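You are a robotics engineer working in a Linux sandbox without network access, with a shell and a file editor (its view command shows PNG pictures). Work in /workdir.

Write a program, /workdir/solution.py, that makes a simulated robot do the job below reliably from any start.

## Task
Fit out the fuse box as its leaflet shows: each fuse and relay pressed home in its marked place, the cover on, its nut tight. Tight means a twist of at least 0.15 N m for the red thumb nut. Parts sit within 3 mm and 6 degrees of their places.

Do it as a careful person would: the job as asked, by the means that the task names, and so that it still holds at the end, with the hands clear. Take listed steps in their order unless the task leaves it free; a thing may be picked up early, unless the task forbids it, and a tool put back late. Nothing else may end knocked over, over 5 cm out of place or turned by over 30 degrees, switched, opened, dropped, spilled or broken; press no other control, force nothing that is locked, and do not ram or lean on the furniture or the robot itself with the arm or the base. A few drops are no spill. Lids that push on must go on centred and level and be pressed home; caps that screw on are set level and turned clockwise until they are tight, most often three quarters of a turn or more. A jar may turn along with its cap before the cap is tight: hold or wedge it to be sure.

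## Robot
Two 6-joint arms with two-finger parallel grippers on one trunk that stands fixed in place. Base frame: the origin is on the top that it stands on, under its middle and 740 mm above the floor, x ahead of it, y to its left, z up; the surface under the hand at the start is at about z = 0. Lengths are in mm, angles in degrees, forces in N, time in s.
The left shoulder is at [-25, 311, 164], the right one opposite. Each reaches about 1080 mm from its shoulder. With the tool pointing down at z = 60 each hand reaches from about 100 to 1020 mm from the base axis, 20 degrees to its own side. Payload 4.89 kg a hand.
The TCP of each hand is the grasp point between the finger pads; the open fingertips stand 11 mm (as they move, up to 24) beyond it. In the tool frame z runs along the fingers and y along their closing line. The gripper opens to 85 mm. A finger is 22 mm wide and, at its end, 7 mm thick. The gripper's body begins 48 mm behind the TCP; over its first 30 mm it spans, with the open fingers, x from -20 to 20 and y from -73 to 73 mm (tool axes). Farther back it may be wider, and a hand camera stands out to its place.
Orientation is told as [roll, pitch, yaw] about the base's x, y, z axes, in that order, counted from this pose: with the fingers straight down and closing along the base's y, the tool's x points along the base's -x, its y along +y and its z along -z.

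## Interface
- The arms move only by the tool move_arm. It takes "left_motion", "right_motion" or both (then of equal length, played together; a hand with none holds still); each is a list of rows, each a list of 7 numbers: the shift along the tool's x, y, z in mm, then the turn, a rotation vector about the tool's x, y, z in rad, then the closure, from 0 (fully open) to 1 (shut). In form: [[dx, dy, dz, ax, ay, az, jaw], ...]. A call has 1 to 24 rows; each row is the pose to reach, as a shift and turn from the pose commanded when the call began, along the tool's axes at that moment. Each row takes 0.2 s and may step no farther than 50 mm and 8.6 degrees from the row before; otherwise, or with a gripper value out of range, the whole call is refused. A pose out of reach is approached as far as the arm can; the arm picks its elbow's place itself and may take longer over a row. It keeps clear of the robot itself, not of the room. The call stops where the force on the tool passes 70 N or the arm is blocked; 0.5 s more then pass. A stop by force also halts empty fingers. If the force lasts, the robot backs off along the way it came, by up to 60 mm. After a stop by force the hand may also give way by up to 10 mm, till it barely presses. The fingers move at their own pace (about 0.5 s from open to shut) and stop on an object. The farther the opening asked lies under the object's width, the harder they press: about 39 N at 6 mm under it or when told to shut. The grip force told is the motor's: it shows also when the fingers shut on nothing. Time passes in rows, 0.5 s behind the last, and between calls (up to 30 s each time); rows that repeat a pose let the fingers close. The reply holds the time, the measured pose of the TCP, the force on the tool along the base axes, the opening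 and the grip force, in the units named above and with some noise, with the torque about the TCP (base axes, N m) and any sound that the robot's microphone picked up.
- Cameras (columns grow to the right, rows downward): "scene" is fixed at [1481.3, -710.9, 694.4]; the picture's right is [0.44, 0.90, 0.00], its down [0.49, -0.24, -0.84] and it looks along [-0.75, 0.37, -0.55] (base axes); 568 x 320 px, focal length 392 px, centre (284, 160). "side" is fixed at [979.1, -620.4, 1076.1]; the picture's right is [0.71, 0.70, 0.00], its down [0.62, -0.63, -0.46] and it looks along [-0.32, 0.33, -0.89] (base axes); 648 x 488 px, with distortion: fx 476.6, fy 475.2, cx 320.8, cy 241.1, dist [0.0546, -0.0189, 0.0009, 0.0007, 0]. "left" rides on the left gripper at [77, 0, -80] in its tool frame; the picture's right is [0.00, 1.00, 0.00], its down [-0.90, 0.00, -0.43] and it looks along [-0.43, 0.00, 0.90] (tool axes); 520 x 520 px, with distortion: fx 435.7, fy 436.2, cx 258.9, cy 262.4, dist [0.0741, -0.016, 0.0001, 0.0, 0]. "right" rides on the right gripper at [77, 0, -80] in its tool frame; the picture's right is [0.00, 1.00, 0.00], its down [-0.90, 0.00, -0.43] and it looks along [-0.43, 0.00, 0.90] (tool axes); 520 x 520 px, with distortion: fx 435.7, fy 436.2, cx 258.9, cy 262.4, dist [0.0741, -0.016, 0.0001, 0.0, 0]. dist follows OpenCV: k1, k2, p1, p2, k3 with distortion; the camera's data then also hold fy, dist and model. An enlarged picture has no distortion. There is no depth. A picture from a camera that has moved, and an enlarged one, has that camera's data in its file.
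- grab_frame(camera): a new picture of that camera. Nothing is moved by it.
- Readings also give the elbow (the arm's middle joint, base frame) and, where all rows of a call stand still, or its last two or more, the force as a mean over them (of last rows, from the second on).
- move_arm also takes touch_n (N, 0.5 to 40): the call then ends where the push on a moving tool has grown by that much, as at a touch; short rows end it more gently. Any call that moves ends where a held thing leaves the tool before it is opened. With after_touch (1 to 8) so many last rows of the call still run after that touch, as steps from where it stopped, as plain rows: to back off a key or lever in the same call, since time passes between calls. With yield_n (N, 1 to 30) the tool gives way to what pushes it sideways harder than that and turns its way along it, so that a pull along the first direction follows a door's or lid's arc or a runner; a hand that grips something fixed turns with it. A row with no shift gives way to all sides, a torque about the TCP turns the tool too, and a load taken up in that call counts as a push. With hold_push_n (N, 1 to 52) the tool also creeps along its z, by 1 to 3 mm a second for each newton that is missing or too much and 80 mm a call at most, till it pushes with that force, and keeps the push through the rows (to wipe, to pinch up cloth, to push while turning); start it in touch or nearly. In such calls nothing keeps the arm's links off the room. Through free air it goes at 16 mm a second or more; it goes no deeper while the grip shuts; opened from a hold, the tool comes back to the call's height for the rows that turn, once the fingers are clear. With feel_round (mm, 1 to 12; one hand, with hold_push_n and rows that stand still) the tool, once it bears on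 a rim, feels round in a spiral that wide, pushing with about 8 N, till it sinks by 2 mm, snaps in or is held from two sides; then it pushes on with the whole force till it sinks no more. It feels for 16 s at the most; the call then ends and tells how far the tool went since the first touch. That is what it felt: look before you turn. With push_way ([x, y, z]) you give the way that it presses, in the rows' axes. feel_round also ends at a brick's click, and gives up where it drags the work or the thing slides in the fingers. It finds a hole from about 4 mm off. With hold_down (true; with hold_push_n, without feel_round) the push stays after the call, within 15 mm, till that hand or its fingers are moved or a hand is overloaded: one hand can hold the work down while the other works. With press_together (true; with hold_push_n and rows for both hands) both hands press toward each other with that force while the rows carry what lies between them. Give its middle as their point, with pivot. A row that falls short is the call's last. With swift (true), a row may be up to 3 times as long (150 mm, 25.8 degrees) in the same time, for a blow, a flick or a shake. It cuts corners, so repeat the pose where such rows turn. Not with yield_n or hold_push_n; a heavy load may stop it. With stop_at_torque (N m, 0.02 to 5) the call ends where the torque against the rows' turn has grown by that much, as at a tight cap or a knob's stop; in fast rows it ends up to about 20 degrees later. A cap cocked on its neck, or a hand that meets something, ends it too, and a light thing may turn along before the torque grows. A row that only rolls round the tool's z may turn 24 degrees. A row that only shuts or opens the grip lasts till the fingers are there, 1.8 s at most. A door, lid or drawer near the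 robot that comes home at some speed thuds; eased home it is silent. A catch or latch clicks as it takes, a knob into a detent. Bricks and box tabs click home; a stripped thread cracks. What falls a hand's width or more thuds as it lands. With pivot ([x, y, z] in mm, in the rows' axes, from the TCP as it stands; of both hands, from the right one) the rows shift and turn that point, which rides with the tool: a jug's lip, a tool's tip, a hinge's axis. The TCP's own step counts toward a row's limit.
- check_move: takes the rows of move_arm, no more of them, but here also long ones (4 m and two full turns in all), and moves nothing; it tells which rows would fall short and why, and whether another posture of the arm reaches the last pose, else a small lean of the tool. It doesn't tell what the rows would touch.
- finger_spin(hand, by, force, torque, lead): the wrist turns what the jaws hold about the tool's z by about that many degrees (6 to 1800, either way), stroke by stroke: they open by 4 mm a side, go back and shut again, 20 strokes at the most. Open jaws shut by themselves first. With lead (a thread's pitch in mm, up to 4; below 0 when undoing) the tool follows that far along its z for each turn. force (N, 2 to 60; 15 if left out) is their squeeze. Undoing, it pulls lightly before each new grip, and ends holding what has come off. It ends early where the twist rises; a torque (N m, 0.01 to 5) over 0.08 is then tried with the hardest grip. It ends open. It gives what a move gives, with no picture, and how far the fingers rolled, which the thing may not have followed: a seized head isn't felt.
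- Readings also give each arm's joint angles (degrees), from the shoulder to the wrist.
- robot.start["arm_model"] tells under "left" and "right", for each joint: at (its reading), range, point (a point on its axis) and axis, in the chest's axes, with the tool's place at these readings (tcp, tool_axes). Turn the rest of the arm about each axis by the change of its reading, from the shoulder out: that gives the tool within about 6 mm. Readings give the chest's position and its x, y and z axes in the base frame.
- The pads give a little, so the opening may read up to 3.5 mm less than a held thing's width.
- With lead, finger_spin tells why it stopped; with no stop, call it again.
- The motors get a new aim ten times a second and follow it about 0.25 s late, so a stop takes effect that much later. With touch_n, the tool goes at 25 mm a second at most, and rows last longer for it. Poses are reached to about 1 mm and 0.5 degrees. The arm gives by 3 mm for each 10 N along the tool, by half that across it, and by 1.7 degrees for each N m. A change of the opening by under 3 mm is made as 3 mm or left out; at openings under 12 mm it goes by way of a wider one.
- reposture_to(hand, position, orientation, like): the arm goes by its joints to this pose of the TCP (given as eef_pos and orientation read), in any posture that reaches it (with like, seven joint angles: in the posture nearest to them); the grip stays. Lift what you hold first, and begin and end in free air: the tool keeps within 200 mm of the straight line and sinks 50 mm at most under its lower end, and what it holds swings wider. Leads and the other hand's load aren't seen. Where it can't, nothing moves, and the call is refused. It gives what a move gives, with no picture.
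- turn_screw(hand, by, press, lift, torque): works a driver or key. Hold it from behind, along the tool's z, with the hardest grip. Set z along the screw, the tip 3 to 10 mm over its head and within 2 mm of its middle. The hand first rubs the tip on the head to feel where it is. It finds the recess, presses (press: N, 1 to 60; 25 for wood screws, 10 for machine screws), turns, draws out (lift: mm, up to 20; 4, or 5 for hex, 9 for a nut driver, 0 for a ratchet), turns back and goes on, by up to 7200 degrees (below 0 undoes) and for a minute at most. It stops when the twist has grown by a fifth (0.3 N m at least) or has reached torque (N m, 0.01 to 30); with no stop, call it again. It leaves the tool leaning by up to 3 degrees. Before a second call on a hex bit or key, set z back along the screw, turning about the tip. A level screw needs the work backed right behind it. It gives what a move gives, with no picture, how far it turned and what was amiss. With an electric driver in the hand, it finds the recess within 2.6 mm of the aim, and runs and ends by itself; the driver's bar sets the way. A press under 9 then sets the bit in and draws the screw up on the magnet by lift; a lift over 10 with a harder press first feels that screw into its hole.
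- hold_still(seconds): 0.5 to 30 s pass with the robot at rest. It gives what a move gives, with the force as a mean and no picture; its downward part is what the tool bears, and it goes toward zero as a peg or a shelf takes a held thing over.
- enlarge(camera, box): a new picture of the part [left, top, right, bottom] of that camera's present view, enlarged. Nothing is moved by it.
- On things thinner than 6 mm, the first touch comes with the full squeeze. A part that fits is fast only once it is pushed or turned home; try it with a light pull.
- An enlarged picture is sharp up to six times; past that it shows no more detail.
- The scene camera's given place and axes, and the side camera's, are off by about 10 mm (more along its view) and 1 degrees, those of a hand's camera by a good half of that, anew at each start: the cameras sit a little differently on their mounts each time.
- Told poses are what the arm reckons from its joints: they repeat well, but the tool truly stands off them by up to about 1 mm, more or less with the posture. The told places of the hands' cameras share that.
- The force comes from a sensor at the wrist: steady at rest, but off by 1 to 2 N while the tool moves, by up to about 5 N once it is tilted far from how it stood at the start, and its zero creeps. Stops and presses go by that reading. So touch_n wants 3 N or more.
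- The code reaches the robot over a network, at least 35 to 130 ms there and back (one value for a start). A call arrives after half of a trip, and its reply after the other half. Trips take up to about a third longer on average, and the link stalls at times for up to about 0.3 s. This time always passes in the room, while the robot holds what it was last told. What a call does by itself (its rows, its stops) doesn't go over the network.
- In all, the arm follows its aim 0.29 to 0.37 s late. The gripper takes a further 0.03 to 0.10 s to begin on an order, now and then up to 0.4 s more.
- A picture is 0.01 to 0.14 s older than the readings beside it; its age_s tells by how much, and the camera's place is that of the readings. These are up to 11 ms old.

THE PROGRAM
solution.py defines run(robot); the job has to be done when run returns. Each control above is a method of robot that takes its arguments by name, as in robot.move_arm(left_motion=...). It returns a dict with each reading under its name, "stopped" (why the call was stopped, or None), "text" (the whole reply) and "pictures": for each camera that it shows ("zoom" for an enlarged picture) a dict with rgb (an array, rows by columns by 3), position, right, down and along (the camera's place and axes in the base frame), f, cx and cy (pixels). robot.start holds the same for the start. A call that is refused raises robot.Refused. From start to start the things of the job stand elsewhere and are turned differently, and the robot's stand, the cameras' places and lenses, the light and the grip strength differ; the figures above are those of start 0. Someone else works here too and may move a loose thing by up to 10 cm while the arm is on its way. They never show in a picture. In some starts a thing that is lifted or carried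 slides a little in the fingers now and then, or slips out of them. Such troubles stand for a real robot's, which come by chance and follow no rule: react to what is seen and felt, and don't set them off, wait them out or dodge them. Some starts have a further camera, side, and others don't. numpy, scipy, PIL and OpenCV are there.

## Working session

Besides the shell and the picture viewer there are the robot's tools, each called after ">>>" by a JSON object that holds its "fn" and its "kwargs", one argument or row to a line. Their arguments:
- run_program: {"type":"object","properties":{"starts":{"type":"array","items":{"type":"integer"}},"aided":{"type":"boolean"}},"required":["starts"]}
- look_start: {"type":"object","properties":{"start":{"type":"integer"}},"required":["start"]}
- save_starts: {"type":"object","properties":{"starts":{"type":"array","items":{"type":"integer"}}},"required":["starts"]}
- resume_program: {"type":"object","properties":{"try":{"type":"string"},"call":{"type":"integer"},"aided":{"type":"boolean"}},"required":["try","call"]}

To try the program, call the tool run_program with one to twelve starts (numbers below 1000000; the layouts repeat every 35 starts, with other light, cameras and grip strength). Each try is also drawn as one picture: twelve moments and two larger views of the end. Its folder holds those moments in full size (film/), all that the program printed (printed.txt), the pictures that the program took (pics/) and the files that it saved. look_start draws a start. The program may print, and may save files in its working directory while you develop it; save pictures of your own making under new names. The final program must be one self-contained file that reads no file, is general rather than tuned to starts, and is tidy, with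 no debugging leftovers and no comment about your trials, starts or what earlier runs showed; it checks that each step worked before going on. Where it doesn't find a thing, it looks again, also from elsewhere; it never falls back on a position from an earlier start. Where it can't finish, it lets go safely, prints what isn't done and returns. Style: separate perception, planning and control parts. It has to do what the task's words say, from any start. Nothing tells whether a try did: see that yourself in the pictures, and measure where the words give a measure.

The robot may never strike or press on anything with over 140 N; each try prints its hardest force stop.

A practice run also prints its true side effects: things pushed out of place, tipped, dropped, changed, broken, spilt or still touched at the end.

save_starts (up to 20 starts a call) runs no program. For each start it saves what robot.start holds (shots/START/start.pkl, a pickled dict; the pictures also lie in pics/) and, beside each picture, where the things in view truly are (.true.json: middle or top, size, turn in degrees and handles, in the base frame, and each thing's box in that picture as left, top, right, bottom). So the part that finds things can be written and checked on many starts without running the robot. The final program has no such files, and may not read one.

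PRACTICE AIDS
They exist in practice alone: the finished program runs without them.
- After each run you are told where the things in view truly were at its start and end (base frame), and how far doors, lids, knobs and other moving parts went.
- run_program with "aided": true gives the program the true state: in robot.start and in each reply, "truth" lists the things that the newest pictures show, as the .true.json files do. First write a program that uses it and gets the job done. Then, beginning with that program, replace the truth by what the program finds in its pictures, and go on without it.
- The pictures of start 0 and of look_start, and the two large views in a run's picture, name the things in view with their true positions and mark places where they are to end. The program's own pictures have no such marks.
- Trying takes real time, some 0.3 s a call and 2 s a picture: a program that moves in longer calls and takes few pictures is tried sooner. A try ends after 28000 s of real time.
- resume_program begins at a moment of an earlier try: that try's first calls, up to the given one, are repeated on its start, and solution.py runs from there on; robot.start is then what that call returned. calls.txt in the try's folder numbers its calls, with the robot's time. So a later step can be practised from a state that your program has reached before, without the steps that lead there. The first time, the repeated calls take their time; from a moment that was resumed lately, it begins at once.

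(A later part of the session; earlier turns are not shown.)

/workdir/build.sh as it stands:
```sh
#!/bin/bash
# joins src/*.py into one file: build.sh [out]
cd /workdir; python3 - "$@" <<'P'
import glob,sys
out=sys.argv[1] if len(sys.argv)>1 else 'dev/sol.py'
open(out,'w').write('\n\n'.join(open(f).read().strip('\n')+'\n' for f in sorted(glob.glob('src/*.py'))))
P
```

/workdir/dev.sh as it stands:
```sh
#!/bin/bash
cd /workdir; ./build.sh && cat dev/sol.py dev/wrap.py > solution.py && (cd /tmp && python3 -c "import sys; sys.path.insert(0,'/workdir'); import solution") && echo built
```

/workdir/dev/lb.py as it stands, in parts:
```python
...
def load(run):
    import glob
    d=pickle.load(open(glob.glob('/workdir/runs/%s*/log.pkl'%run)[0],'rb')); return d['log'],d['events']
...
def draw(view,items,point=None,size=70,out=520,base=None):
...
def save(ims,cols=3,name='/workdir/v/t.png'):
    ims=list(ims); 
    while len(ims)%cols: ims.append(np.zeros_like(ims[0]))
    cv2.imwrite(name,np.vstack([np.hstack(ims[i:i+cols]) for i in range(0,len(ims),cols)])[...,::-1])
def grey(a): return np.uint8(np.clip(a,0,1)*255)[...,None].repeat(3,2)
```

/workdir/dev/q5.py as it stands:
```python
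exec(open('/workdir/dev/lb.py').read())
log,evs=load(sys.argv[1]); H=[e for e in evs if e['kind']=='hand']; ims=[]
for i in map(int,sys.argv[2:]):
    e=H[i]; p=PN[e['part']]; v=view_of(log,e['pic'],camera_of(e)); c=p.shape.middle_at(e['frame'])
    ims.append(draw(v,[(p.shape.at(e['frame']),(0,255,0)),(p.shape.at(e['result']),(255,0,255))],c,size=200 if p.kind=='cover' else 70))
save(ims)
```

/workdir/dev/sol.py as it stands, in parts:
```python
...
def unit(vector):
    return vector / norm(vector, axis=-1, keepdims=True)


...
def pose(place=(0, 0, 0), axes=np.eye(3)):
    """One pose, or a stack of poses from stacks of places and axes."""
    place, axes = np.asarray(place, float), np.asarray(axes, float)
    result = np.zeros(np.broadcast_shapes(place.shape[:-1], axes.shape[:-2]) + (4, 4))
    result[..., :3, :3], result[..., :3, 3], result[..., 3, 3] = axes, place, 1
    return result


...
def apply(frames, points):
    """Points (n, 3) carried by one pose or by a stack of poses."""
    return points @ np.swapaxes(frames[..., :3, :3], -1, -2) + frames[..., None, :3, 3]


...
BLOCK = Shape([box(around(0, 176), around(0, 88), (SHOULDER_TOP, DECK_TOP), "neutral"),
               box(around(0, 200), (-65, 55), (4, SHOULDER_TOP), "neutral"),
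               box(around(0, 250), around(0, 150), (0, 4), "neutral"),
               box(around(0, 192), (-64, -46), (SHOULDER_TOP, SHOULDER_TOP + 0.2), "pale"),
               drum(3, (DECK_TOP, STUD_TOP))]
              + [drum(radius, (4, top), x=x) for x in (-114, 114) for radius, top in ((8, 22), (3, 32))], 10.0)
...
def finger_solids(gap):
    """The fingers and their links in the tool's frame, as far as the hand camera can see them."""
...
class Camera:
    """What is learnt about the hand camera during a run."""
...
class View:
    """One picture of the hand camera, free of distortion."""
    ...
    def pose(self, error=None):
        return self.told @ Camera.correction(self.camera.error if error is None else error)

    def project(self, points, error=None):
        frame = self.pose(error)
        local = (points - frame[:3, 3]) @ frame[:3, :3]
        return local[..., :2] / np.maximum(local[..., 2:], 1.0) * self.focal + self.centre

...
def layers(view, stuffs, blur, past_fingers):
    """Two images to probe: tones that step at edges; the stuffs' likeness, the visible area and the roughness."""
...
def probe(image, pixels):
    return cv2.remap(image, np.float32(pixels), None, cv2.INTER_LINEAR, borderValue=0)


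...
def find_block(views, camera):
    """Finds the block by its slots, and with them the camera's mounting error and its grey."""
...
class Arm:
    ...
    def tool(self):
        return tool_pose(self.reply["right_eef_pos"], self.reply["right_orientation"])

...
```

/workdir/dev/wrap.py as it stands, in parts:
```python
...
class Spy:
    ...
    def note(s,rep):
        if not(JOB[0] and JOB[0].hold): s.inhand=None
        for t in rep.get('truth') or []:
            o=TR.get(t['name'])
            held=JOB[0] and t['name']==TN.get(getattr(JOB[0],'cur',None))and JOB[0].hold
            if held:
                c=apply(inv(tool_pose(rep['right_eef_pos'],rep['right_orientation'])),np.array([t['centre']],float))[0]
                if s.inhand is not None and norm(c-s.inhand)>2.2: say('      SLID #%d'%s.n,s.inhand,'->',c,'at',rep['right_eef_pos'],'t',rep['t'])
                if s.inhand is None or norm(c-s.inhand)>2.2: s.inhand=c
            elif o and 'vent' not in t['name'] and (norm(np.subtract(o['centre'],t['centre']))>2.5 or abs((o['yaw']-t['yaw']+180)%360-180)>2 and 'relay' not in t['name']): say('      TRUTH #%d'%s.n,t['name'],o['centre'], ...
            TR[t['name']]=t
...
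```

View /workdir/v/t.png

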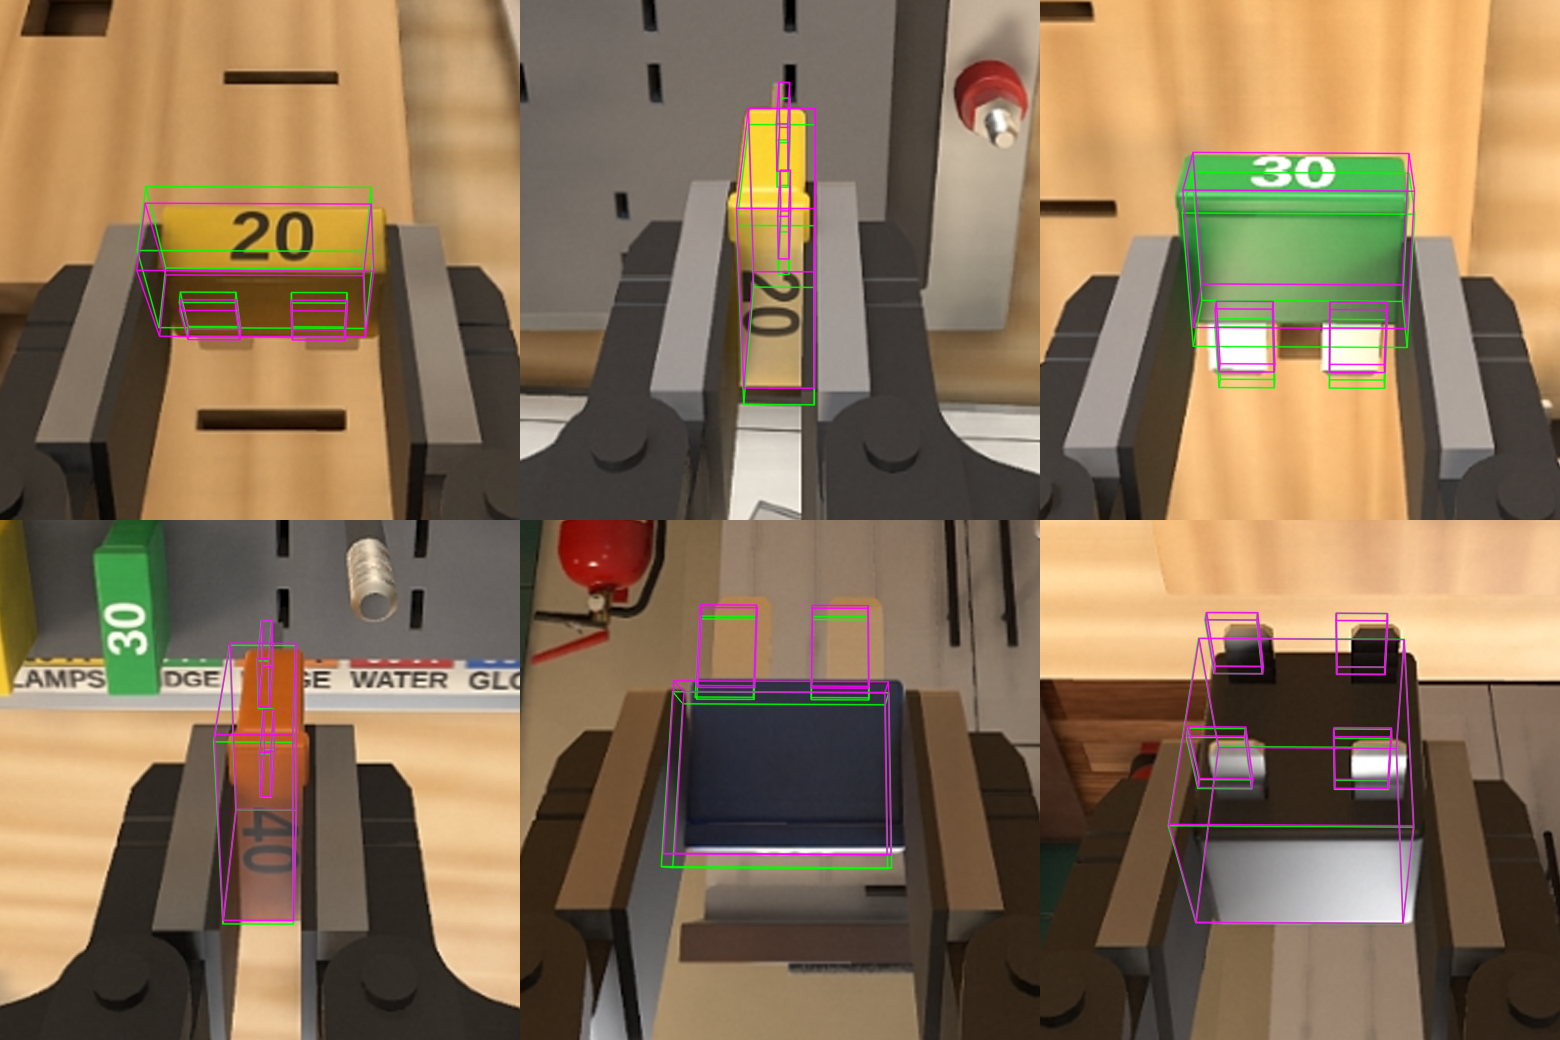

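>>> {"fn": "run_program", "kwargs": {
  "starts": [0,1],
  "aided": true
}}

```text
start 0: the program ran to its end; ended at 72 s after 34 calls; force stops 0; side effects: dc box yellow is still touched; picture: runs/016_start0/film.png
truly, at the start (base frame, mm): fuse block middle [856.0, -236.0, 47.0], turned 4.0 degrees; clear fuse cover middle [1066.0, -268.0, 34.0], turned 83.0 degrees; large yellow fuse middle [503.0, -317.0, 4.0], turned -162.0 degrees; large green fuse middle [686.0, -455.0, 4.0], turned -6.0 degrees; large orange fuse middle [807.0, -448.0, 4.0], turned 119.0 degrees; large red fuse middle [562.0, -429.0, 4.0], turned 11.0 degrees; large blue fuse middle [486.0, -423.0, 4.0], turned 154.0 degrees; large white fuse middle [874.0, -419.0, 4.0], turned 102.0 degrees; black relay middle [564.0, -216.0, 14.0], turned -90.0 degrees; grey relay middle [736.0, -441.0, 14.0], turned 80.0 degrees; red thumb nut middle [1000.0, -430.0, 8.0], turned 145.0 degrees; model water can middle [325.0, -403.0, 25.0], turned -90.0 degrees; mushroom vent middle [325.0, -351.0, 20.0], turned -90.0 degrees; model chimney middle [325.0, -299.0, 30.0], turned -90.0 degrees; bow board middle [255.0, -403.0, 32.0], turned -90.0 degrees; model boat leaflet middle [519.0, 30.0, 133.0], turned -90.0 degrees
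truly, at the end (base frame, mm): fuse block middle [856.0, -236.0, 47.0], turned 4.0 degrees; clear fuse cover middle [1066.0, -268.0, 34.0], turned 83.0 degrees; large yellow fuse middle [677.0, -376.0, 69.0], turned -90.0 degrees; large green fuse middle [686.0, -455.0, 4.0], turned -6.0 degrees; large orange fuse middle [807.0, -448.0, 4.0], turned 119.0 degrees; large red fuse middle [562.0, -429.0, 4.0], turned 11.0 degrees; large blue fuse middle [486.0, -423.0, 4.0], turned 154.0 degrees; large white fuse middle [874.0, -419.0, 4.0], turned 102.0 degrees; black relay middle [564.0, -216.0, 14.0], turned -90.0 degrees; grey relay middle [736.0, -441.0, 14.0], turned 80.0 degrees; red thumb nut middle [1000.0, -430.0, 8.0], turned 145.0 degrees; fuse stand middle [648.0, -315.0, 9.0], turned 0.0 degrees; model water can middle [325.0, -403.0, 25.0], turned -90.0 degrees; mushroom vent middle [325.0, -351.0, 20.0], turned -90.0 degrees; model chimney middle [325.0, -299.0, 30.0], turned -90.0 degrees; mushroom vent middle [325.0, -247.0, 20.0], turned -90.0 degrees
^
  File "solution.py", line 1649, in deliver
    view = arm.picture()
  File "solution.py", line 1381, in picture
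    picture = self.robot.grab_frame(camera="right")["pictures"]["right"]
              ~~~~~~~~~~~~~~~~~~~~~^^^^^^^^^^^^^^^^
  File "solution.py", line 1759, in f
    rep=getattr(s.r,k)(**kw); s.n+=1; s.note(rep)
                                      ~~~~~~^^^^^
  File "solution.py", line 1752, in note
    c=apply(inv(tool_pose(rep['right_eef_pos'],rep['right_orientation'])),np.array([t['centre']],float))[0]
                          ~~~^^^^^^^^^^^^^^^^^
KeyError: 'right_eef_pos'

start 1: the program ran to its end; ended at 67 s after 34 calls; force stops 0; side effects: dc box yellow is still touched; picture: runs/016_start1/film.png
truly, at the start (base frame, mm): fuse block middle [857.0, -221.0, 47.0], turned 1.0 degrees; clear fuse cover middle [941.0, -386.0, 34.0], turned -168.0 degrees; large yellow fuse middle [538.0, -219.0, 4.0], turned -95.0 degrees; large green fuse middle [635.0, -491.0, 4.0], turned -58.0 degrees; large orange fuse middle [776.0, -439.0, 4.0], turned 25.0 degrees; large red fuse middle [552.0, -365.0, 4.0], turned -101.0 degrees; large blue fuse middle [786.0, -385.0, 4.0], turned -65.0 degrees; large white fuse middle [502.0, -292.0, 4.0], turned 96.0 degrees; black relay middle [620.0, -270.0, 26.0], turned 0.0 degrees; grey relay middle [541.0, -439.0, 14.0], turned -90.0 degrees; red thumb nut middle [1081.0, -410.0, 8.0], turned -142.0 degrees; model boat leaflet middle [519.0, 30.0, 133.0], turned -90.0 degrees; cabin roof middle [372.0, 30.0, 21.0], turned -90.0 degrees; roof rest middle [372.0, 30.0, 6.0], turned -90.0 degrees; model hull middle [255.0, 30.0, 26.0], turned -90.0 degrees; fuse stand middle [648.0, -315.0, 9.0], turned 0.0 degrees
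truly, at the end (base frame, mm): fuse block middle [857.0, -221.0, 47.0], turned 1.0 degrees; clear fuse cover middle [941.0, -386.0, 34.0], turned -168.0 degrees; large yellow fuse middle [623.0, -406.0, 60.0], turned -84.0 degrees; large green fuse middle [635.0, -491.0, 4.0], turned -58.0 degrees; large orange fuse middle [776.0, -439.0, 4.0], turned 25.0 degrees; large red fuse middle [552.0, -365.0, 4.0], turned -101.0 degrees; large blue fuse middle [786.0, -385.0, 4.0], turned -65.0 degrees; large white fuse middle [502.0, -292.0, 4.0], turned 96.0 degrees; black relay middle [620.0, -270.0, 26.0], turned 0.0 degrees; grey relay middle [541.0, -439.0, 14.0], turned -90.0 degrees; red thumb nut middle [1081.0, -410.0, 8.0], turned -142.0 degrees; fuse stand middle [648.0, -315.0, 9.0], turned 0.0 degrees; model water can middle [325.0, -403.0, 25.0], turned -90.0 degrees; model chimney middle [325.0, -299.0, 30.0], turned -90.0 degrees; mushroom vent middle [325.0, -247.0, 20.0], turned -90.0 degrees; peg board middle [290.0, -325.0, 8.0], turned -90.0 degrees
^
  File "solution.py", line 1649, in deliver
    view = arm.picture()
  File "solution.py", line 1381, in picture
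    picture = self.robot.grab_frame(camera="right")["pictures"]["right"]
              ~~~~~~~~~~~~~~~~~~~~~^^^^^^^^^^^^^^^^
  File "solution.py", line 1759, in f
    rep=getattr(s.r,k)(**kw); s.n+=1; s.note(rep)
                                      ~~~~~~^^^^^
  File "solution.py", line 1752, in note
    c=apply(inv(tool_pose(rep['right_eef_pos'],rep['right_orientation'])),np.array([t['centre']],float))[0]
                          ~~~^^^^^^^^^^^^^^^^^
KeyError: 'right_eef_pos'
```

```bash
cd /workdir; sed -i "s/            if held:/            if held:\n                if 'right_eef_pos' not in rep: TR[t['name']]=t; continue/; s/'tcp',rep\['right_eef_pos'\],'t',rep\['t'\])/'tcp',rep.get('right_eef_pos'),'t',rep.get('t'))/" dev/wrap.py; ./dev.sh
cat > dev/q6.py <<'EOF'
exec(open('/workdir/dev/lb.py').read())
ims=[]
for s in [35,36,37]:
    d=pickle.load(open(f'/workdir/runs/008_start{s}/log.pkl','rb')); cam=Camera()
    V=[View(l['pic'],pose(l['p'],l['R']),l['gap'],cam) for l in d['log']]
    b=find_block(V[:10],cam); print(s,cam.error,[v.gap for v in V[:10]])
    v=V[0]; pads=[o._replace(frame=v.tool@o.frame) for o in finger_solids(v.gap)[::4]]
    m=np.uint8(np.mean([w.rgb for w in V[:8]],0))
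    for side in(-1,1): ims.append(draw(v,[(pads,(0,255,0))],apply(v.tool,np.array([[5,side*46,-8.]]))[0],size=50,base=m))
save(ims[0::2]+ims[1::2])
EOF
python3 dev/q6.py
```

```text
built
35 [-5.84 -5.09 -5.78  0.11  0.33  0.12] [85.2, 85.2, 85.2, 85.2, 85.2, 85.2, 85.2, 85.2, 85.2, 85.2]
36 [ 2.13  1.23 -9.47  0.3   0.04  0.12] [85.3, 85.3, 85.3, 85.3, 85.3, 85.3, 85.3, 85.3, 85.3, 85.3]
37 [  7.28   1.61 -11.86   0.11  -0.22  -0.35] [85.3, 85.3, 85.3, 85.3, 85.3, 85.3, 85.3, 85.3, 85.3, 85.3]
```

View /workdir/v/t.png

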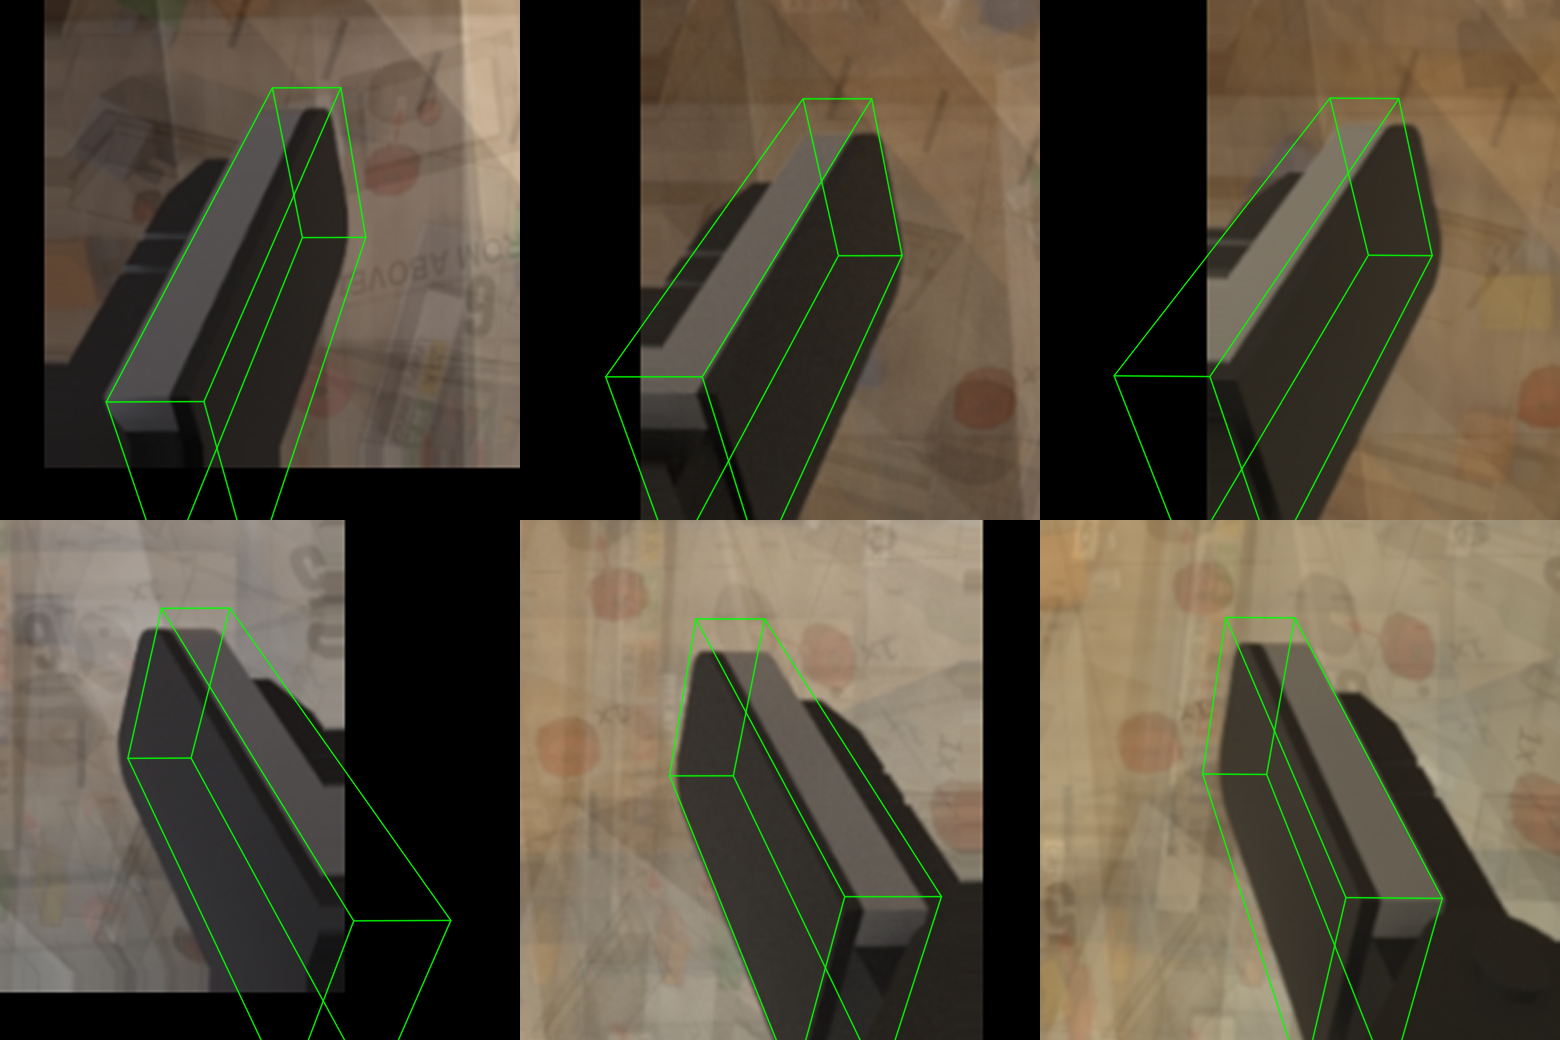

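>>> {"fn": "run_program", "kwargs": {
  "starts": [0,1],
  "aided": true
}}

```text
start 0: the program ran to its end; ended at 1009 s after 535 calls; force stops 0; side effects: none; picture: runs/017_start0/film.png
truly, at the start (base frame, mm): fuse block middle [856.0, -236.0, 47.0], turned 4.0 degrees; clear fuse cover middle [1066.0, -268.0, 34.0], turned 83.0 degrees; large yellow fuse middle [503.0, -317.0, 4.0], turned -162.0 degrees; large green fuse middle [686.0, -455.0, 4.0], turned -6.0 degrees; large orange fuse middle [807.0, -448.0, 4.0], turned 119.0 degrees; large red fuse middle [562.0, -429.0, 4.0], turned 11.0 degrees; large blue fuse middle [486.0, -423.0, 4.0], turned 154.0 degrees; large white fuse middle [874.0, -419.0, 4.0], turned 102.0 degrees; black relay middle [564.0, -216.0, 14.0], turned -90.0 degrees; grey relay middle [736.0, -441.0, 14.0], turned 80.0 degrees; red thumb nut middle [1000.0, -430.0, 8.0], turned 145.0 degrees; model water can middle [325.0, -403.0, 25.0], turned -90.0 degrees; mushroom vent middle [325.0, -351.0, 20.0], turned -90.0 degrees; model chimney middle [325.0, -299.0, 30.0], turned -90.0 degrees; bow board middle [255.0, -403.0, 32.0], turned -90.0 degrees; model boat leaflet middle [519.0, 30.0, 133.0], turned -90.0 degrees
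truly, at the end (base frame, mm): fuse block middle [856.0, -236.0, 47.0], turned 4.0 degrees; clear fuse cover middle [857.0, -237.0, 48.0], turned 4.0 degrees; large yellow fuse middle [790.0, -265.0, 39.0], turned 4.0 degrees; large green fuse middle [817.0, -263.0, 39.0], turned -176.0 degrees; large orange fuse middle [844.0, -261.0, 39.0], turned -176.0 degrees; large red fuse middle [871.0, -259.0, 39.0], turned -176.0 degrees; large blue fuse middle [898.0, -258.0, 39.0], turned 4.0 degrees; large white fuse middle [925.0, -256.0, 39.0], turned 4.0 degrees; black relay middle [814.0, -216.0, 42.0], turned 4.0 degrees; grey relay middle [894.0, -212.0, 42.0], turned -176.0 degrees; red thumb nut middle [856.0, -236.0, 92.0], turned -150.0 degrees; fuse stand middle [649.0, -316.0, 9.0], turned 0.0 degrees; model boat leaflet middle [519.0, 30.0, 133.0], turned -90.0 degrees; red cabin middle [340.0, 330.0, 21.0], turned -90.0 degrees; model water can middle [325.0, -403.0, 25.0], turned -90.0 degrees
blue fuse: the arm didn't arrive (stopped in row 10 (right hand): the held thing left the tool; the commanded pose is now the measured one)
black relay: the arm didn't arrive (stopped in row 3 (right hand): the held thing left the tool; the commanded pose is now the measured one)
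the block isn't where it was
thumb nut: the arm didn't arrive (out of reach)
the block isn't where it was

start 1: the program ran to its end; ended at 423 s after 200 calls; force stops 0; side effects: dc box yellow is still touched; picture: runs/017_start1/film.png
truly, at the start (base frame, mm): fuse block middle [857.0, -221.0, 47.0], turned 1.0 degrees; clear fuse cover middle [941.0, -386.0, 34.0], turned -168.0 degrees; large yellow fuse middle [538.0, -219.0, 4.0], turned -95.0 degrees; large green fuse middle [635.0, -491.0, 4.0], turned -58.0 degrees; large orange fuse middle [776.0, -439.0, 4.0], turned 25.0 degrees; large red fuse middle [552.0, -365.0, 4.0], turned -101.0 degrees; large blue fuse middle [786.0, -385.0, 4.0], turned -65.0 degrees; large white fuse middle [502.0, -292.0, 4.0], turned 96.0 degrees; black relay middle [620.0, -270.0, 26.0], turned 0.0 degrees; grey relay middle [541.0, -439.0, 14.0], turned -90.0 degrees; red thumb nut middle [1081.0, -410.0, 8.0], turned -142.0 degrees; model boat leaflet middle [519.0, 30.0, 133.0], turned -90.0 degrees; cabin roof middle [372.0, 30.0, 21.0], turned -90.0 degrees; roof rest middle [372.0, 30.0, 6.0], turned -90.0 degrees; model hull middle [255.0, 30.0, 26.0], turned -90.0 degrees; fuse stand middle [648.0, -315.0, 9.0], turned 0.0 degrees
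truly, at the end (base frame, mm): fuse block middle [847.0, -250.0, 47.0], turned 1.0 degrees; clear fuse cover middle [941.0, -386.0, 34.0], turned -168.0 degrees; large yellow fuse middle [649.0, -420.0, 305.0], turned 90.0 degrees; large green fuse middle [635.0, -491.0, 4.0], turned -58.0 degrees; large orange fuse middle [776.0, -439.0, 4.0], turned 25.0 degrees; large red fuse middle [552.0, -365.0, 4.0], turned -101.0 degrees; large blue fuse middle [786.0, -385.0, 4.0], turned -65.0 degrees; large white fuse middle [497.0, -293.0, 4.0], turned 95.0 degrees; black relay middle [620.0, -270.0, 26.0], turned 0.0 degrees; grey relay middle [541.0, -439.0, 14.0], turned -90.0 degrees; red thumb nut middle [1081.0, -410.0, 8.0], turned -142.0 degrees; fuse stand middle [648.0, -315.0, 9.0], turned 0.0 degrees; model boat leaflet middle [519.0, 30.0, 133.0], turned -90.0 degrees; cabin roof middle [372.0, 30.0, 21.0], turned -90.0 degrees; roof rest middle [372.0, 30.0, 6.0], turned -90.0 degrees; model water can middle [325.0, -403.0, 25.0], turned -90.0 degrees
yellow fuse: the arm didn't arrive (stopped in row 13 (right hand): the held thing left the tool; the commanded pose is now the measured one)
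the block isn't where it was
yellow fuse: its blades didn't find their slots
the block isn't where it was
yellow fuse: its blades didn't find their slots
the block isn't where it was
yellow fuse: its blades didn't find their slots
the block isn't where it was
yellow fuse: its blades didn't find their slots
yellow fuse: the arm didn't arrive (stopped in row 10 (right hand): the held thing left the tool; the commanded pose is now the measured one)
the block isn't where it was
yellow fuse: its blades didn't find their slots
the block isn't where it was
yellow fuse: its blades didn't find their slots
```

```bash
cd /workdir; grep -E "SLID|TRUTH|SETBACK|==" runs/017_start0/trace.txt | cut -c1-200; grep -v picture runs/017_start0/trace.txt | sed -n '/== grey relay/,$p' | cut -c1-200; echo; grep -E "SLID|TRUTH|SETBACK|==|goal" runs/017_start1/trace.txt | cut -c1-200 | head -50
```

```text
== yellow fuse
== green fuse
      TRUTH #61 large green fuse [686.0, -455.0, 5.0] -6.0 -> [687.0, -472.0, 4.0] -9.0 89 tcp [680.5, -473.0, 32.0] t 123.8
      TRUTH #62 large green fuse [687.0, -472.0, 4.0] -9.0 -> [687.0, -472.0, 4.0] -6.0 88 tcp [679.9, -473.7, 89.7] t 125.2
      TRUTH #68 large green fuse [687.0, -472.0, 4.0] -6.0 -> [687.0, -473.0, 4.0] 1.0 88 tcp [670.8, -470.9, 26.1] t 137.7
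      SLID #71 [-6.3 -0.4 26.6] -> [-4.   1.1 27.8] at [675.1, -357.7, 85.1] t 144.8
      SLID #77 [-4.   1.1 27.8] -> [-6.8  0.4 28.9] at [675.7, -357.9, 43.0] t 152.9
      SLID #95 [ 1.3  0.  25.3] -> [ 2.   0.3 23.2] at [817.0, -264.7, 62.2] t 185.5
== orange fuse
      SLID #121 [ 2.9  0.4 24.3] -> [ 2.3  0.2 28.6] at [679.3, -415.1, 107.6] t 234.5
      SLID #131 [ 2.3  0.2 28.6] -> [ 3.3  0.  26.6] at [844.2, -264.8, 65.5] t 251.7
== red fuse
      SLID #141 [-6.4 -0.3 27.4] -> [-3.5  0.3 28.4] at [675.7, -398.5, 84.8] t 272.0
      SLID #148 [-3.5  0.3 28.4] -> [-6.9  0.8 28.7] at [675.2, -397.7, 43.0] t 281.5
      SLID #160 [ 1.7  0.1 25.2] -> [ 2.6 -0.  27.9] at [872.2, -261.6, 115.9] t 303.4
== blue fuse
      SLID #176 [-0.3 -0.1 29. ] -> [-12.2   1.8  97.8] at [601.8, -412.2, 87.1] t 331.6
  !! SETBACK the arm didn't arrive (stopped in row 10 (right hand): the held thing left the tool; the commanded pose is now the measured one)
      TRUTH #205 large blue fuse [624.0, -309.0, 22.0] 91.0 -> [624.0, -309.0, 22.0] 98.0 88 tcp [623.7, -326.9, 44.8] t 379.4
      SLID #208 [-8.2 -0.5 27.6] -> [-6.8  1.2 28.2] at [668.6, -426.0, 88.8] t 387.2
      SLID #215 [-6.8  1.2 28.2] -> [-9.3  0.7 27.7] at [675.2, -435.7, 44.6] t 396.9
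== white fuse
      TRUTH #241 large white fuse [874.0, -419.0, 4.0] 102.0 -> [874.0, -418.0, 4.0] 108.0 88 tcp [877.4, -436.3, 26.2] t 441.0
      SLID #244 [-8.8 -0.2 27.4] -> [-8.2  1.3 29.4] at [706.9, -437.5, 85.4] t 448.8
== black relay
      TRUTH #378 black relay [564.0, -216.0, 14.0] 51.0 -> [559.0, -218.0, 14.0] -116.0 90 tcp [555.8, -213.3, 53.0] t 644.1
      SLID #405 [-4. -1. 21.] -> [14.3 -1.  78. ] at [625.0, -422.6, 109.5] t 694.4
  !! SETBACK the arm didn't arrive (stopped in row 3 (right hand): the held thing left the tool; the commanded pose is now the measured one)
      SLID #417 [-3.5 -0.8 20.4] -> [-2.5  0.7 22.5] at [624.4, -427.9, 89.4] t 716.2
== grey relay
      SLID #447 [-4.  -1.  21.8] -> [-1.7  0.3 25.2] at [642.7, -411.2, 87.1] t 771.3
      SLID #461 [ 1.7  1.  25.1] -> [ 1.1 -0.  29.5] at [622.1, -412.2, 120.5] t 793.7
== cover
== thumb nut
  !! SETBACK the arm didn't arrive (out of reach)
      SLID #531 [ 1.6  0.  21.3] -> [ 0.3  0.2 29.9] at [855.6, -236.5, 121.9] t 1001.7
== grey relay
 grasp ('lean 23', array([17.9, -0. , 17.2]), 27.800000000000008) 0.6s
  refit 1.36 moved 1.8/0.0 err [-0.1 -1.8  0. ] yaw 0.7 tilt 90.0/90
    #443 move_a {'touch_n': 4.0} [734.2, -452.9, 32.3] [0.0, -22.1, 80.7] F [1.5, -0.2, 1.4] gap 35.6  
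 goal (1, array([-25., -95.,  29.])) 0.1s
      SLID #447 [-4.  -1.  21.8] -> [-1.7  0.3 25.2] at [642.7, -411.2, 87.1] t 771.3
  inhand 0.83 shift [-0.5 -0.   1.4] turn [ 0.   0.9 -0. ] err [ 2.9 -0.3 -0.2] yaw 0.1 tilt 1.1/1 0.3s
  target [ 643.5 -411.6   48.2] from [-0.3 -0.   5.4]
    #451 move_a {'touch_n': 4.0} [643.2, -411.4, 48.5] [-0.4, 66.8, -0.3] F [0.2, 0.2, 1.6] gap 28.1 the force on the tool  
 grasp ('lean 0', array([ 0. ,  0. , 31.8]), 27.8) 0.6s
  refit 0.94 moved 2.2/0.3 err [ 0.9 -1.5 -0.5] yaw -0.1 tilt 0.0/0
    #458 move_a {'touch_n': 4.0} [622.2, -412.8, 61.1] [-0.1, 0.1, -90.3] F [1.0, -0.2, 0.8] gap 35.6  
      SLID #461 [ 1.7  1.  25.1] -> [ 1.1 -0.  29.5] at [622.1, -412.2, 120.5] t 793.7
 goal (0, array([40., 22., 34.])) 0.2s
  inhand 0.23 shift [ 1.6 -0.   2.2] turn [ 0.   0.6 -0. ] err [-0.4  0.4  2.7] yaw 0.8 tilt 0.7/1 0.3s
  track block True [ 857.5 -236.7] 3.93 ([856.0, -236.0], 4.0)
 goal (0, array([40., 22., 34.])) 0.2s
  inhand 0.33 shift [0.8 0.  2.7] turn [ 0.   1.7 -0. ] err [ 0.2 -1.3  0.3] yaw 0.7 tilt 1.9/1 0.2s
  track block True [ 858.1 -239. ] 5.68 ([856.0, -236.0], 4.0)
  target [ 895.5 -211.4   71.1] from [ 0.1  0.1 16.5]
    #468 move_a {'touch_n': 5.0} [895.4, -211.4, 82.7] [0.1, -2.2, 95.7] F [1.4, -0.2, 1.5] gap 28.1 the force on the tool  
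    #469 move_a {'hold_push_n': 24, 'feel_round': 4} [894.3, -211.4, 71.5] [0.7, -1.8, 94.1] F [1.4, -0.1, 2.9] gap 28.1 it sank and bears again, or is held from two sides; the commanded pose {'the ri
  => True 3s
  track block True [ 856.8 -237.3] 3.83 ([856.0, -236.0], 4.0)
== cover
 grasp ('lean 30', array([-2.1,  7.8, 81.4]), 36.0) 0.2s
  refit 1.14 moved 3.1/0.1 err [-3.6 -1.4 -0.5] yaw 0.3 tilt 0.0/0
    #482 move_a {'touch_n': 4.0} [1055.0, -270.5, 81.3] [0.2, -30.0, 7.9] F [1.0, 0.2, 0.5] gap 43.5  
 goal (0, array([ 0.,  0., 15.])) 0.1s
  inhand 0.28 shift [ 1.8 -0.   2.4] turn [-0.  -0.2 -0. ] err [-1.   3.3 -2.3] yaw -0.2 tilt 0.1/0 0.5s
  track block False [ 856.8 -237.3] 3.83 ([856.0, -236.0], 4.0)
  target [ 854.5 -230.7   99.5] from [ 0.2  0.1 85.1]
    #491 move_a {'touch_n': 4.0} [855.2, -229.8, 125.2] [0.3, -29.6, -71.4] F [0.4, -0.6, 1.2] gap 34.8 the force on the tool  
    #492 move_a {'hold_push_n': 12, 'feel_round': 4} [852.9, -226.7, 96.1] [0.1, -29.7, -71.4] F [-0.1, -0.1, 0.9] gap 34.8 it sank and bears again, or is held from two sides; the commanded pose {'the
    #493 move_a {'hold_push_n': 20} [853.0, -226.6, 95.9] [0.2, -30.1, -71.4] F [-4.2, -2.6, 19.1] gap 34.8  
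  => True 2s
== thumb nut
 grasp ('lean 23', array([ 0.1, -0.2, 31.3]), 27.4) 4.1s
  !! SETBACK the arm didn't arrive (out of reach)
 grasp ('lean 23', array([ 0.1, -0.2, 31.3]), 27.4) 4.5s
  refit 1.41 moved 1.4/0.0 err [ 0.9  0.2 -0.5] yaw 48.2 tilt 0.0/0
    #502 move_a {'touch_n': 4.0} [1001.4, -430.5, 31.0] [0.2, -22.7, -46.8] F [0.4, -0.8, 0.5] gap 35.1  
 goal (1, array([-25.,   0.,  18.])) 0.3s
  inhand 0.71 shift [-1.   0.   1.2] turn [ 0.   2.2 -0. ] err [ 1.  -1.1  0.1] yaw 48.0 tilt 1.9/1 0.2s
  target [ 622.5 -316.    49.9] from [-0.7 -0.2  4.8]
    #513 move_a {'touch_n': 4.0} [621.8, -316.2, 50.2] [0.3, -24.8, -30.2] F [1.0, -0.9, 0.9] gap 27.3 the force on the tool  
 grasp ('lean 0', array([ 0. ,  0. , 28.8]), 27.4) 0.8s
  refit 1.39 moved 0.5/0.0 err [ 1.2 -0.4 -0.5] yaw 48.2 tilt 0.0/0
    #520 move_a {'touch_n': 4.0} [623.6, -316.5, 46.7] [0.1, 0.0, -14.8] F [0.6, -1.1, 1.0] gap 35.1  
 goal (0, array([ 0.,  0., 93.])) 0.4s
  inhand 1.33 shift [-0.3 -0.   0.5] turn [-0.  -0.5  0. ] err [ 2.1 -0.3 -0.5] yaw 47.7 tilt 0.5/1 0.2s
  track block False [ 856.8 -237.3] 3.83 ([856.0, -236.0], 4.0)
  target [ 857.  -237.4  122.2] from [ 0.1 -0.1  4.6]
    #530 move_a {'touch_n': 4.0} [857.3, -237.3, 120.3] [0.1, 0.5, -11.3] F [1.9, 0.1, 1.0] gap 28.1 the force on the tool  
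      SLID #531 [ 1.6  0.  21.3] -> [ 0.3  0.2 29.9] at [855.6, -236.5, 121.9] t 1001.7
    #531 finger {'by': 1800, 'force': 20, 'torque': 0.22, 'lead': 1.0} [855.6, -236.5, 121.9] [0.4, 0.3, -85.1] F [0.5, -0.6, 1.0] gap 0.0 the grip shut on nothing {'fingers rolled': 985.0}
  => True 12s

      TRUTH #21 fuse block [857.0, -221.0, 47.0] 1.0 -> [847.0, -250.0, 47.0] 1.0 0 tcp [856.0, -229.9, 134.7] t 43.9
== yellow fuse
 goal (2, array([-25. , -85. ,  22.4])) 0.1s
      SLID #32 [11.8 -0.7 19.8] -> [64.8 25.6 78.3] at [580.5, -313.5, 86.0] t 63.8
      TRUTH #32 large white fuse [502.0, -292.0, 4.0] 96.0 -> [497.0, -293.0, 4.0] 95.0 88 tcp [580.5, -313.5, 86.0] t 63.8
  !! SETBACK the arm didn't arrive (stopped in row 13 (right hand): the held thing left the tool; the commanded pose is now the measured one)
      TRUTH #41 large yellow fuse [517.0, -284.0, 8.0] 28.0 -> [517.0, -285.0, 8.0] 31.0 98 tcp [523.8, -278.5, 28.6] t 76.8
 goal (2, array([-25. , -85. ,  22.4])) 0.1s
      TRUTH #60 large yellow fuse [622.0, -404.0, 22.0] 90.0 -> [621.0, -404.0, 22.0] 87.0 88 tcp [621.1, -420.1, 45.2] t 108.7
 goal (1, array([  26.5, -100. ,   20.5])) 0.1s
 goal (0, array([-67.5, -24. ,  34. ])) 0.1s
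  !! SETBACK its blades didn't find their slots
 goal (0, array([-67.5, -24. ,  34. ])) 0.1s
  !! SETBACK its blades didn't find their slots
 goal (1, array([  26.5, -100. ,   20.5])) 0.1s
 goal (0, array([-67.5, -24. ,  34. ])) 0.1s
  !! SETBACK its blades didn't find their slots
 goal (0, array([-67.5, -24. ,  34. ])) 0.1s
  !! SETBACK its blades didn't find their slots
 goal (1, array([  26.5, -100. ,   20.5])) 0.1s
      SLID #131 [-1.   0.2 24.8] -> [-23.    5.4  91.5] at [706.4, -363.1, 96.6] t 281.1
  !! SETBACK the arm didn't arrive (stopped in row 10 (right hand): the held thing left the tool; the commanded pose is now the measured one)
      TRUTH #140 large yellow fuse [720.0, -350.0, 4.0] -80.0 -> [738.0, -349.0, 5.0] -84.0 90 tcp [738.9, -356.1, 32.2] t 294.5
      TRUTH #141 large yellow fuse [738.0, -349.0, 5.0] -84.0 -> [738.0, -349.0, 4.0] -79.0 88 tcp [738.8, -356.5, 90.0] t 296.0
 goal (1, array([  26.5, -100. ,   20.5])) 0.1s
      SLID #154 [-6.1  0.  27.3] -> [-7.4  0.1 29.7] at [673.1, -436.5, 43.7] t 321.1
 goal (0, array([-67.5, -24. ,  34. ])) 0.2s
  !! SETBACK its blades didn't find their slots
 goal (0, array([-67.5, -24. ,  34. ])) 0.1s
  !! SETBACK its blades didn't find their slots
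 goal (1, array([  26.5, -100. ,   20.5])) 0.1s
```

```bash
cd /workdir
cat > dev/q7.py <<'EOF'
exec(open('/workdir/dev/lb.py').read())
def edges(gap,tip,w=11,rub=1.6):
    out=[]
    for s in(-1,1):
        y=gap/2
        # point, direction toward the lighter side
        out+=[((-w,s*y,tip-d),(0,-s,0),0) for d in np.arange(4,30,2.)]
        out+=[((x,s*y,tip),(0,-s,0),1) for x in np.arange(-7,8,2.)]
        out+=[((w,s*(y+d),tip),(0,0,1),2) for d in np.arange(1,6,.7)]
        out+=[((w,s*(y+rub),tip-d),(0,s,0),3) for d in np.arange(3,30,2.)]
    return [np.array(c,float) for c in zip(*out)]
R=[]
def sets():
    for s in [35,36,37,38,39,40,41,42,43,44,46]:
        d=pickle.load(open(f'/workdir/runs/008_start{s}/log.pkl','rb')); yield s,[(l['pic'],pose(l['p'],l['R']),l['gap']) for l in d['log'][:10]]
    for r in('017_start0',):
        log,_=load(r); yield r,[(l['pic'],l['tool'],l['gap']) for l in log[:11]]
ims=[]
for s,L in sets():
    cam=Camera(); V=[View(*l,cam) for l in L]; b=find_block(V,cam); v=V[0]
    m=np.mean([np.log(w.rgb.mean(-1)+8) for w in V],0).astype(np.float32); m=cv2.GaussianBlur(m,(0,0),.8)
    P,N,K=edges(v.gap,10.5); Pw=apply(v.tool,P); Qw=apply(v.tool,P+.1*N)
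    px=v.project(Pw); n=unit(v.project(Qw)-px)
    # per-sample best offset along normal
    offs=np.arange(-16,16.1,.25); prof=probe(m,px[:,None]+(offs[:,None]+1)*n[:,None])-probe(m,px[:,None]+(offs[:,None]-1)*n[:,None])
    ok=(abs(px-v.size/2)<v.size/2-18).all(1); row=[]
    for k in range(4):
        for side in(-1,1):
            sel=(K==k)&(np.sign(P[:,1])==side)&ok; pr=prof[sel].mean(0); sc=(norm(v.project(Qw)-px,axis=1)*10)[sel].mean()
            row.append(offs[pr.argmax()]/sc)
    R.append(row); print(s,np.array(row),cam.error,v.focal[0].round(),v.size)
R=np.array(R); print('mean',R.mean(0)); print('sd',R.std(0))
EOF
python3 dev/q7.py
```

```text
35 [-1.6   1.68 -1.72  1.66 -3.76 -3.77  1.26 -2.05] [-5.84 -5.09 -5.78  0.11  0.33  0.12] 436.0 [520 520]
36 [ 1.37  0.13  0.28 -0.64  4.23 -6.35 -1.91 -0.72] [ 2.13  1.23 -9.47  0.3   0.04  0.12] 436.0 [520 520]
37 [ 1.94 -1.39  1.45 -1.66  6.24 -4.81 -2.47  0.97] [  7.28   1.61 -11.86   0.11  -0.22  -0.35] 436.0 [520 520]
38 [ 0.84  1.08 -0.49 -0.19  4.59  4.68 -1.51 -1.7 ] [0.59 2.91 6.25 0.29 0.5  0.42] 436.0 [520 520]
39 [-0.53  1.66 -1.38  0.76  5.29 -5.3   0.05 -2.2 ] [-0.18 -1.21  3.84  0.68  0.49 -0.61] 436.0 [520 520]
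40 [ 0.89 -0.6   0.39 -0.98  3.95 -5.09 -1.39  0.11] [ 3.14  1.43  0.83 -0.17  0.2   0.25] 436.0 [520 520]
41 [ 0.4   0.86 -0.43  0.29  2.22 -6.56 -0.92 -1.4 ] [  1.57  10.9  -11.49   0.13  -0.02  -0.48] 436.0 [520 520]
42 [-1.61  0.97 -0.98  1.72 -2.39 -1.85  1.46 -1.21] [ 0.21  4.83 -0.22 -0.11  0.63  0.62] 436.0 [520 520]
43 [ 2.55 -2.86  2.94 -2.51 -1.03 -2.8  -2.79  2.71] [ 6.57 -4.34 -4.69  0.42 -0.44 -0.31] 436.0 [520 520]
44 [ 1.91  0.46  0.36 -0.87 -3.01  0.96 -2.68 -1.02] [ 3.83  2.84  7.06  0.41  0.99 -0.4 ] 436.0 [520 520]
46 [ 1.02  0.5  -0.56 -0.55  4.07 -0.21 -1.7  -1.15] [ 3.62  4.39 -6.2  -0.12 -0.54  0.3 ] 436.0 [520 520]
017_start0 [ 0.    1.05 -1.38  0.07 -1.35 -0.97 -0.28 -1.31] [ 5.45 -4.55 -0.51  0.05 -0.   -0.28] 436.0 [520 520]
mean [ 0.6   0.29 -0.13 -0.24  1.59 -2.67 -1.07 -0.75]
sd [1.28 1.27 1.27 1.2  3.47 3.21 1.37 1.34]
```

```bash
cd /workdir; python3 - <<'EOF'
s=open('dev/q7.py').read()
s=s.replace("prof=probe(m,px[:,None]+(offs[:,None]+1)*n[:,None])-probe(m,px[:,None]+(offs[:,None]-1)*n[:,None])",
"""prof=0
    for w in V:
        t=layers(w,('neutral',),.7,True)[0]; st=norm(probe(t,px[:,None]+(offs[:,None]+1)*n[:,None])-probe(t,px[:,None]+(offs[:,None]-1)*n[:,None]),axis=-1); prof=prof+st/(st+.3)
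    prof=prof*(abs(offs)<(np.where(K==2,16,16))[:,None])""")
s=s.replace("R.append(row);","ims.append(grey(np.mean([(lambda g:g/(g+.1))(np.hypot(*norm(np.gradient(layers(w,('neutral',),.7,True)[0],axis=(0,1)),axis=-1))) for w in V],0)*1.3)[330:]); R.append(row);")
s+="\nsave(ims,3)\n"
open('dev/q7.py','w').write(s)
EOF
python3 dev/q7.py | cut -c1-70
```

```text
35 [-1.54  1.74 -1.65  1.66 -3.38 -3.77  1.21 -2.05] [-5.84 -5.09 -5.7
36 [ 1.3   0.13  0.21 -0.64 -6.34 -6.35 -2.03 -0.72] [ 2.13  1.23 -9.4
37 [ 1.94 -1.33  1.45 -1.59 -4.55 -4.92 -2.47  0.97] [  7.28   1.61 -1
38 [ 0.84  1.08 -0.49 -0.25  0.33 -3.57 -1.56 -1.7 ] [0.59 2.91 6.25 0
39 [-0.53  1.66 -1.38  0.7  -5.21  2.32  0.05 -2.2 ] [-0.18 -1.21  3.8
40 [ 0.89 -0.54  0.39 -1.05 -4.57 -5.09 -1.44  0.11] [ 3.14  1.43  0.8
41 [ 0.47  0.86 -0.36  0.14 -6.32 -6.45 -1.04 -1.46] [  1.57  10.9  -1
42 [-1.61  0.97 -1.04  1.65 -2.02 -1.85  1.46 -1.26] [ 0.21  4.83 -0.2
43 [ 2.48 -2.86  2.94 -2.57 -1.89 -2.8  -2.79  2.71] [ 6.57 -4.34 -4.6
44 [ 1.86  0.46  0.3  -0.93  2.22  1.48 -2.73 -1.07] [ 3.83  2.84  7.0
46 [ 1.02  0.57 -0.56 -0.55 -4.47 -6.51 -1.75 -1.15] [ 3.62  4.39 -6.2
017_start0 [-0.06  0.99 -1.38  0.   -5.3  -5.57 -0.34 -1.31] [ 5.45 -4
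mean [ 0.59  0.31 -0.13 -0.28 -3.46 -3.59 -1.12 -0.76]
sd [1.25 1.27 1.26 1.19 2.54 2.84 1.38 1.34]
```

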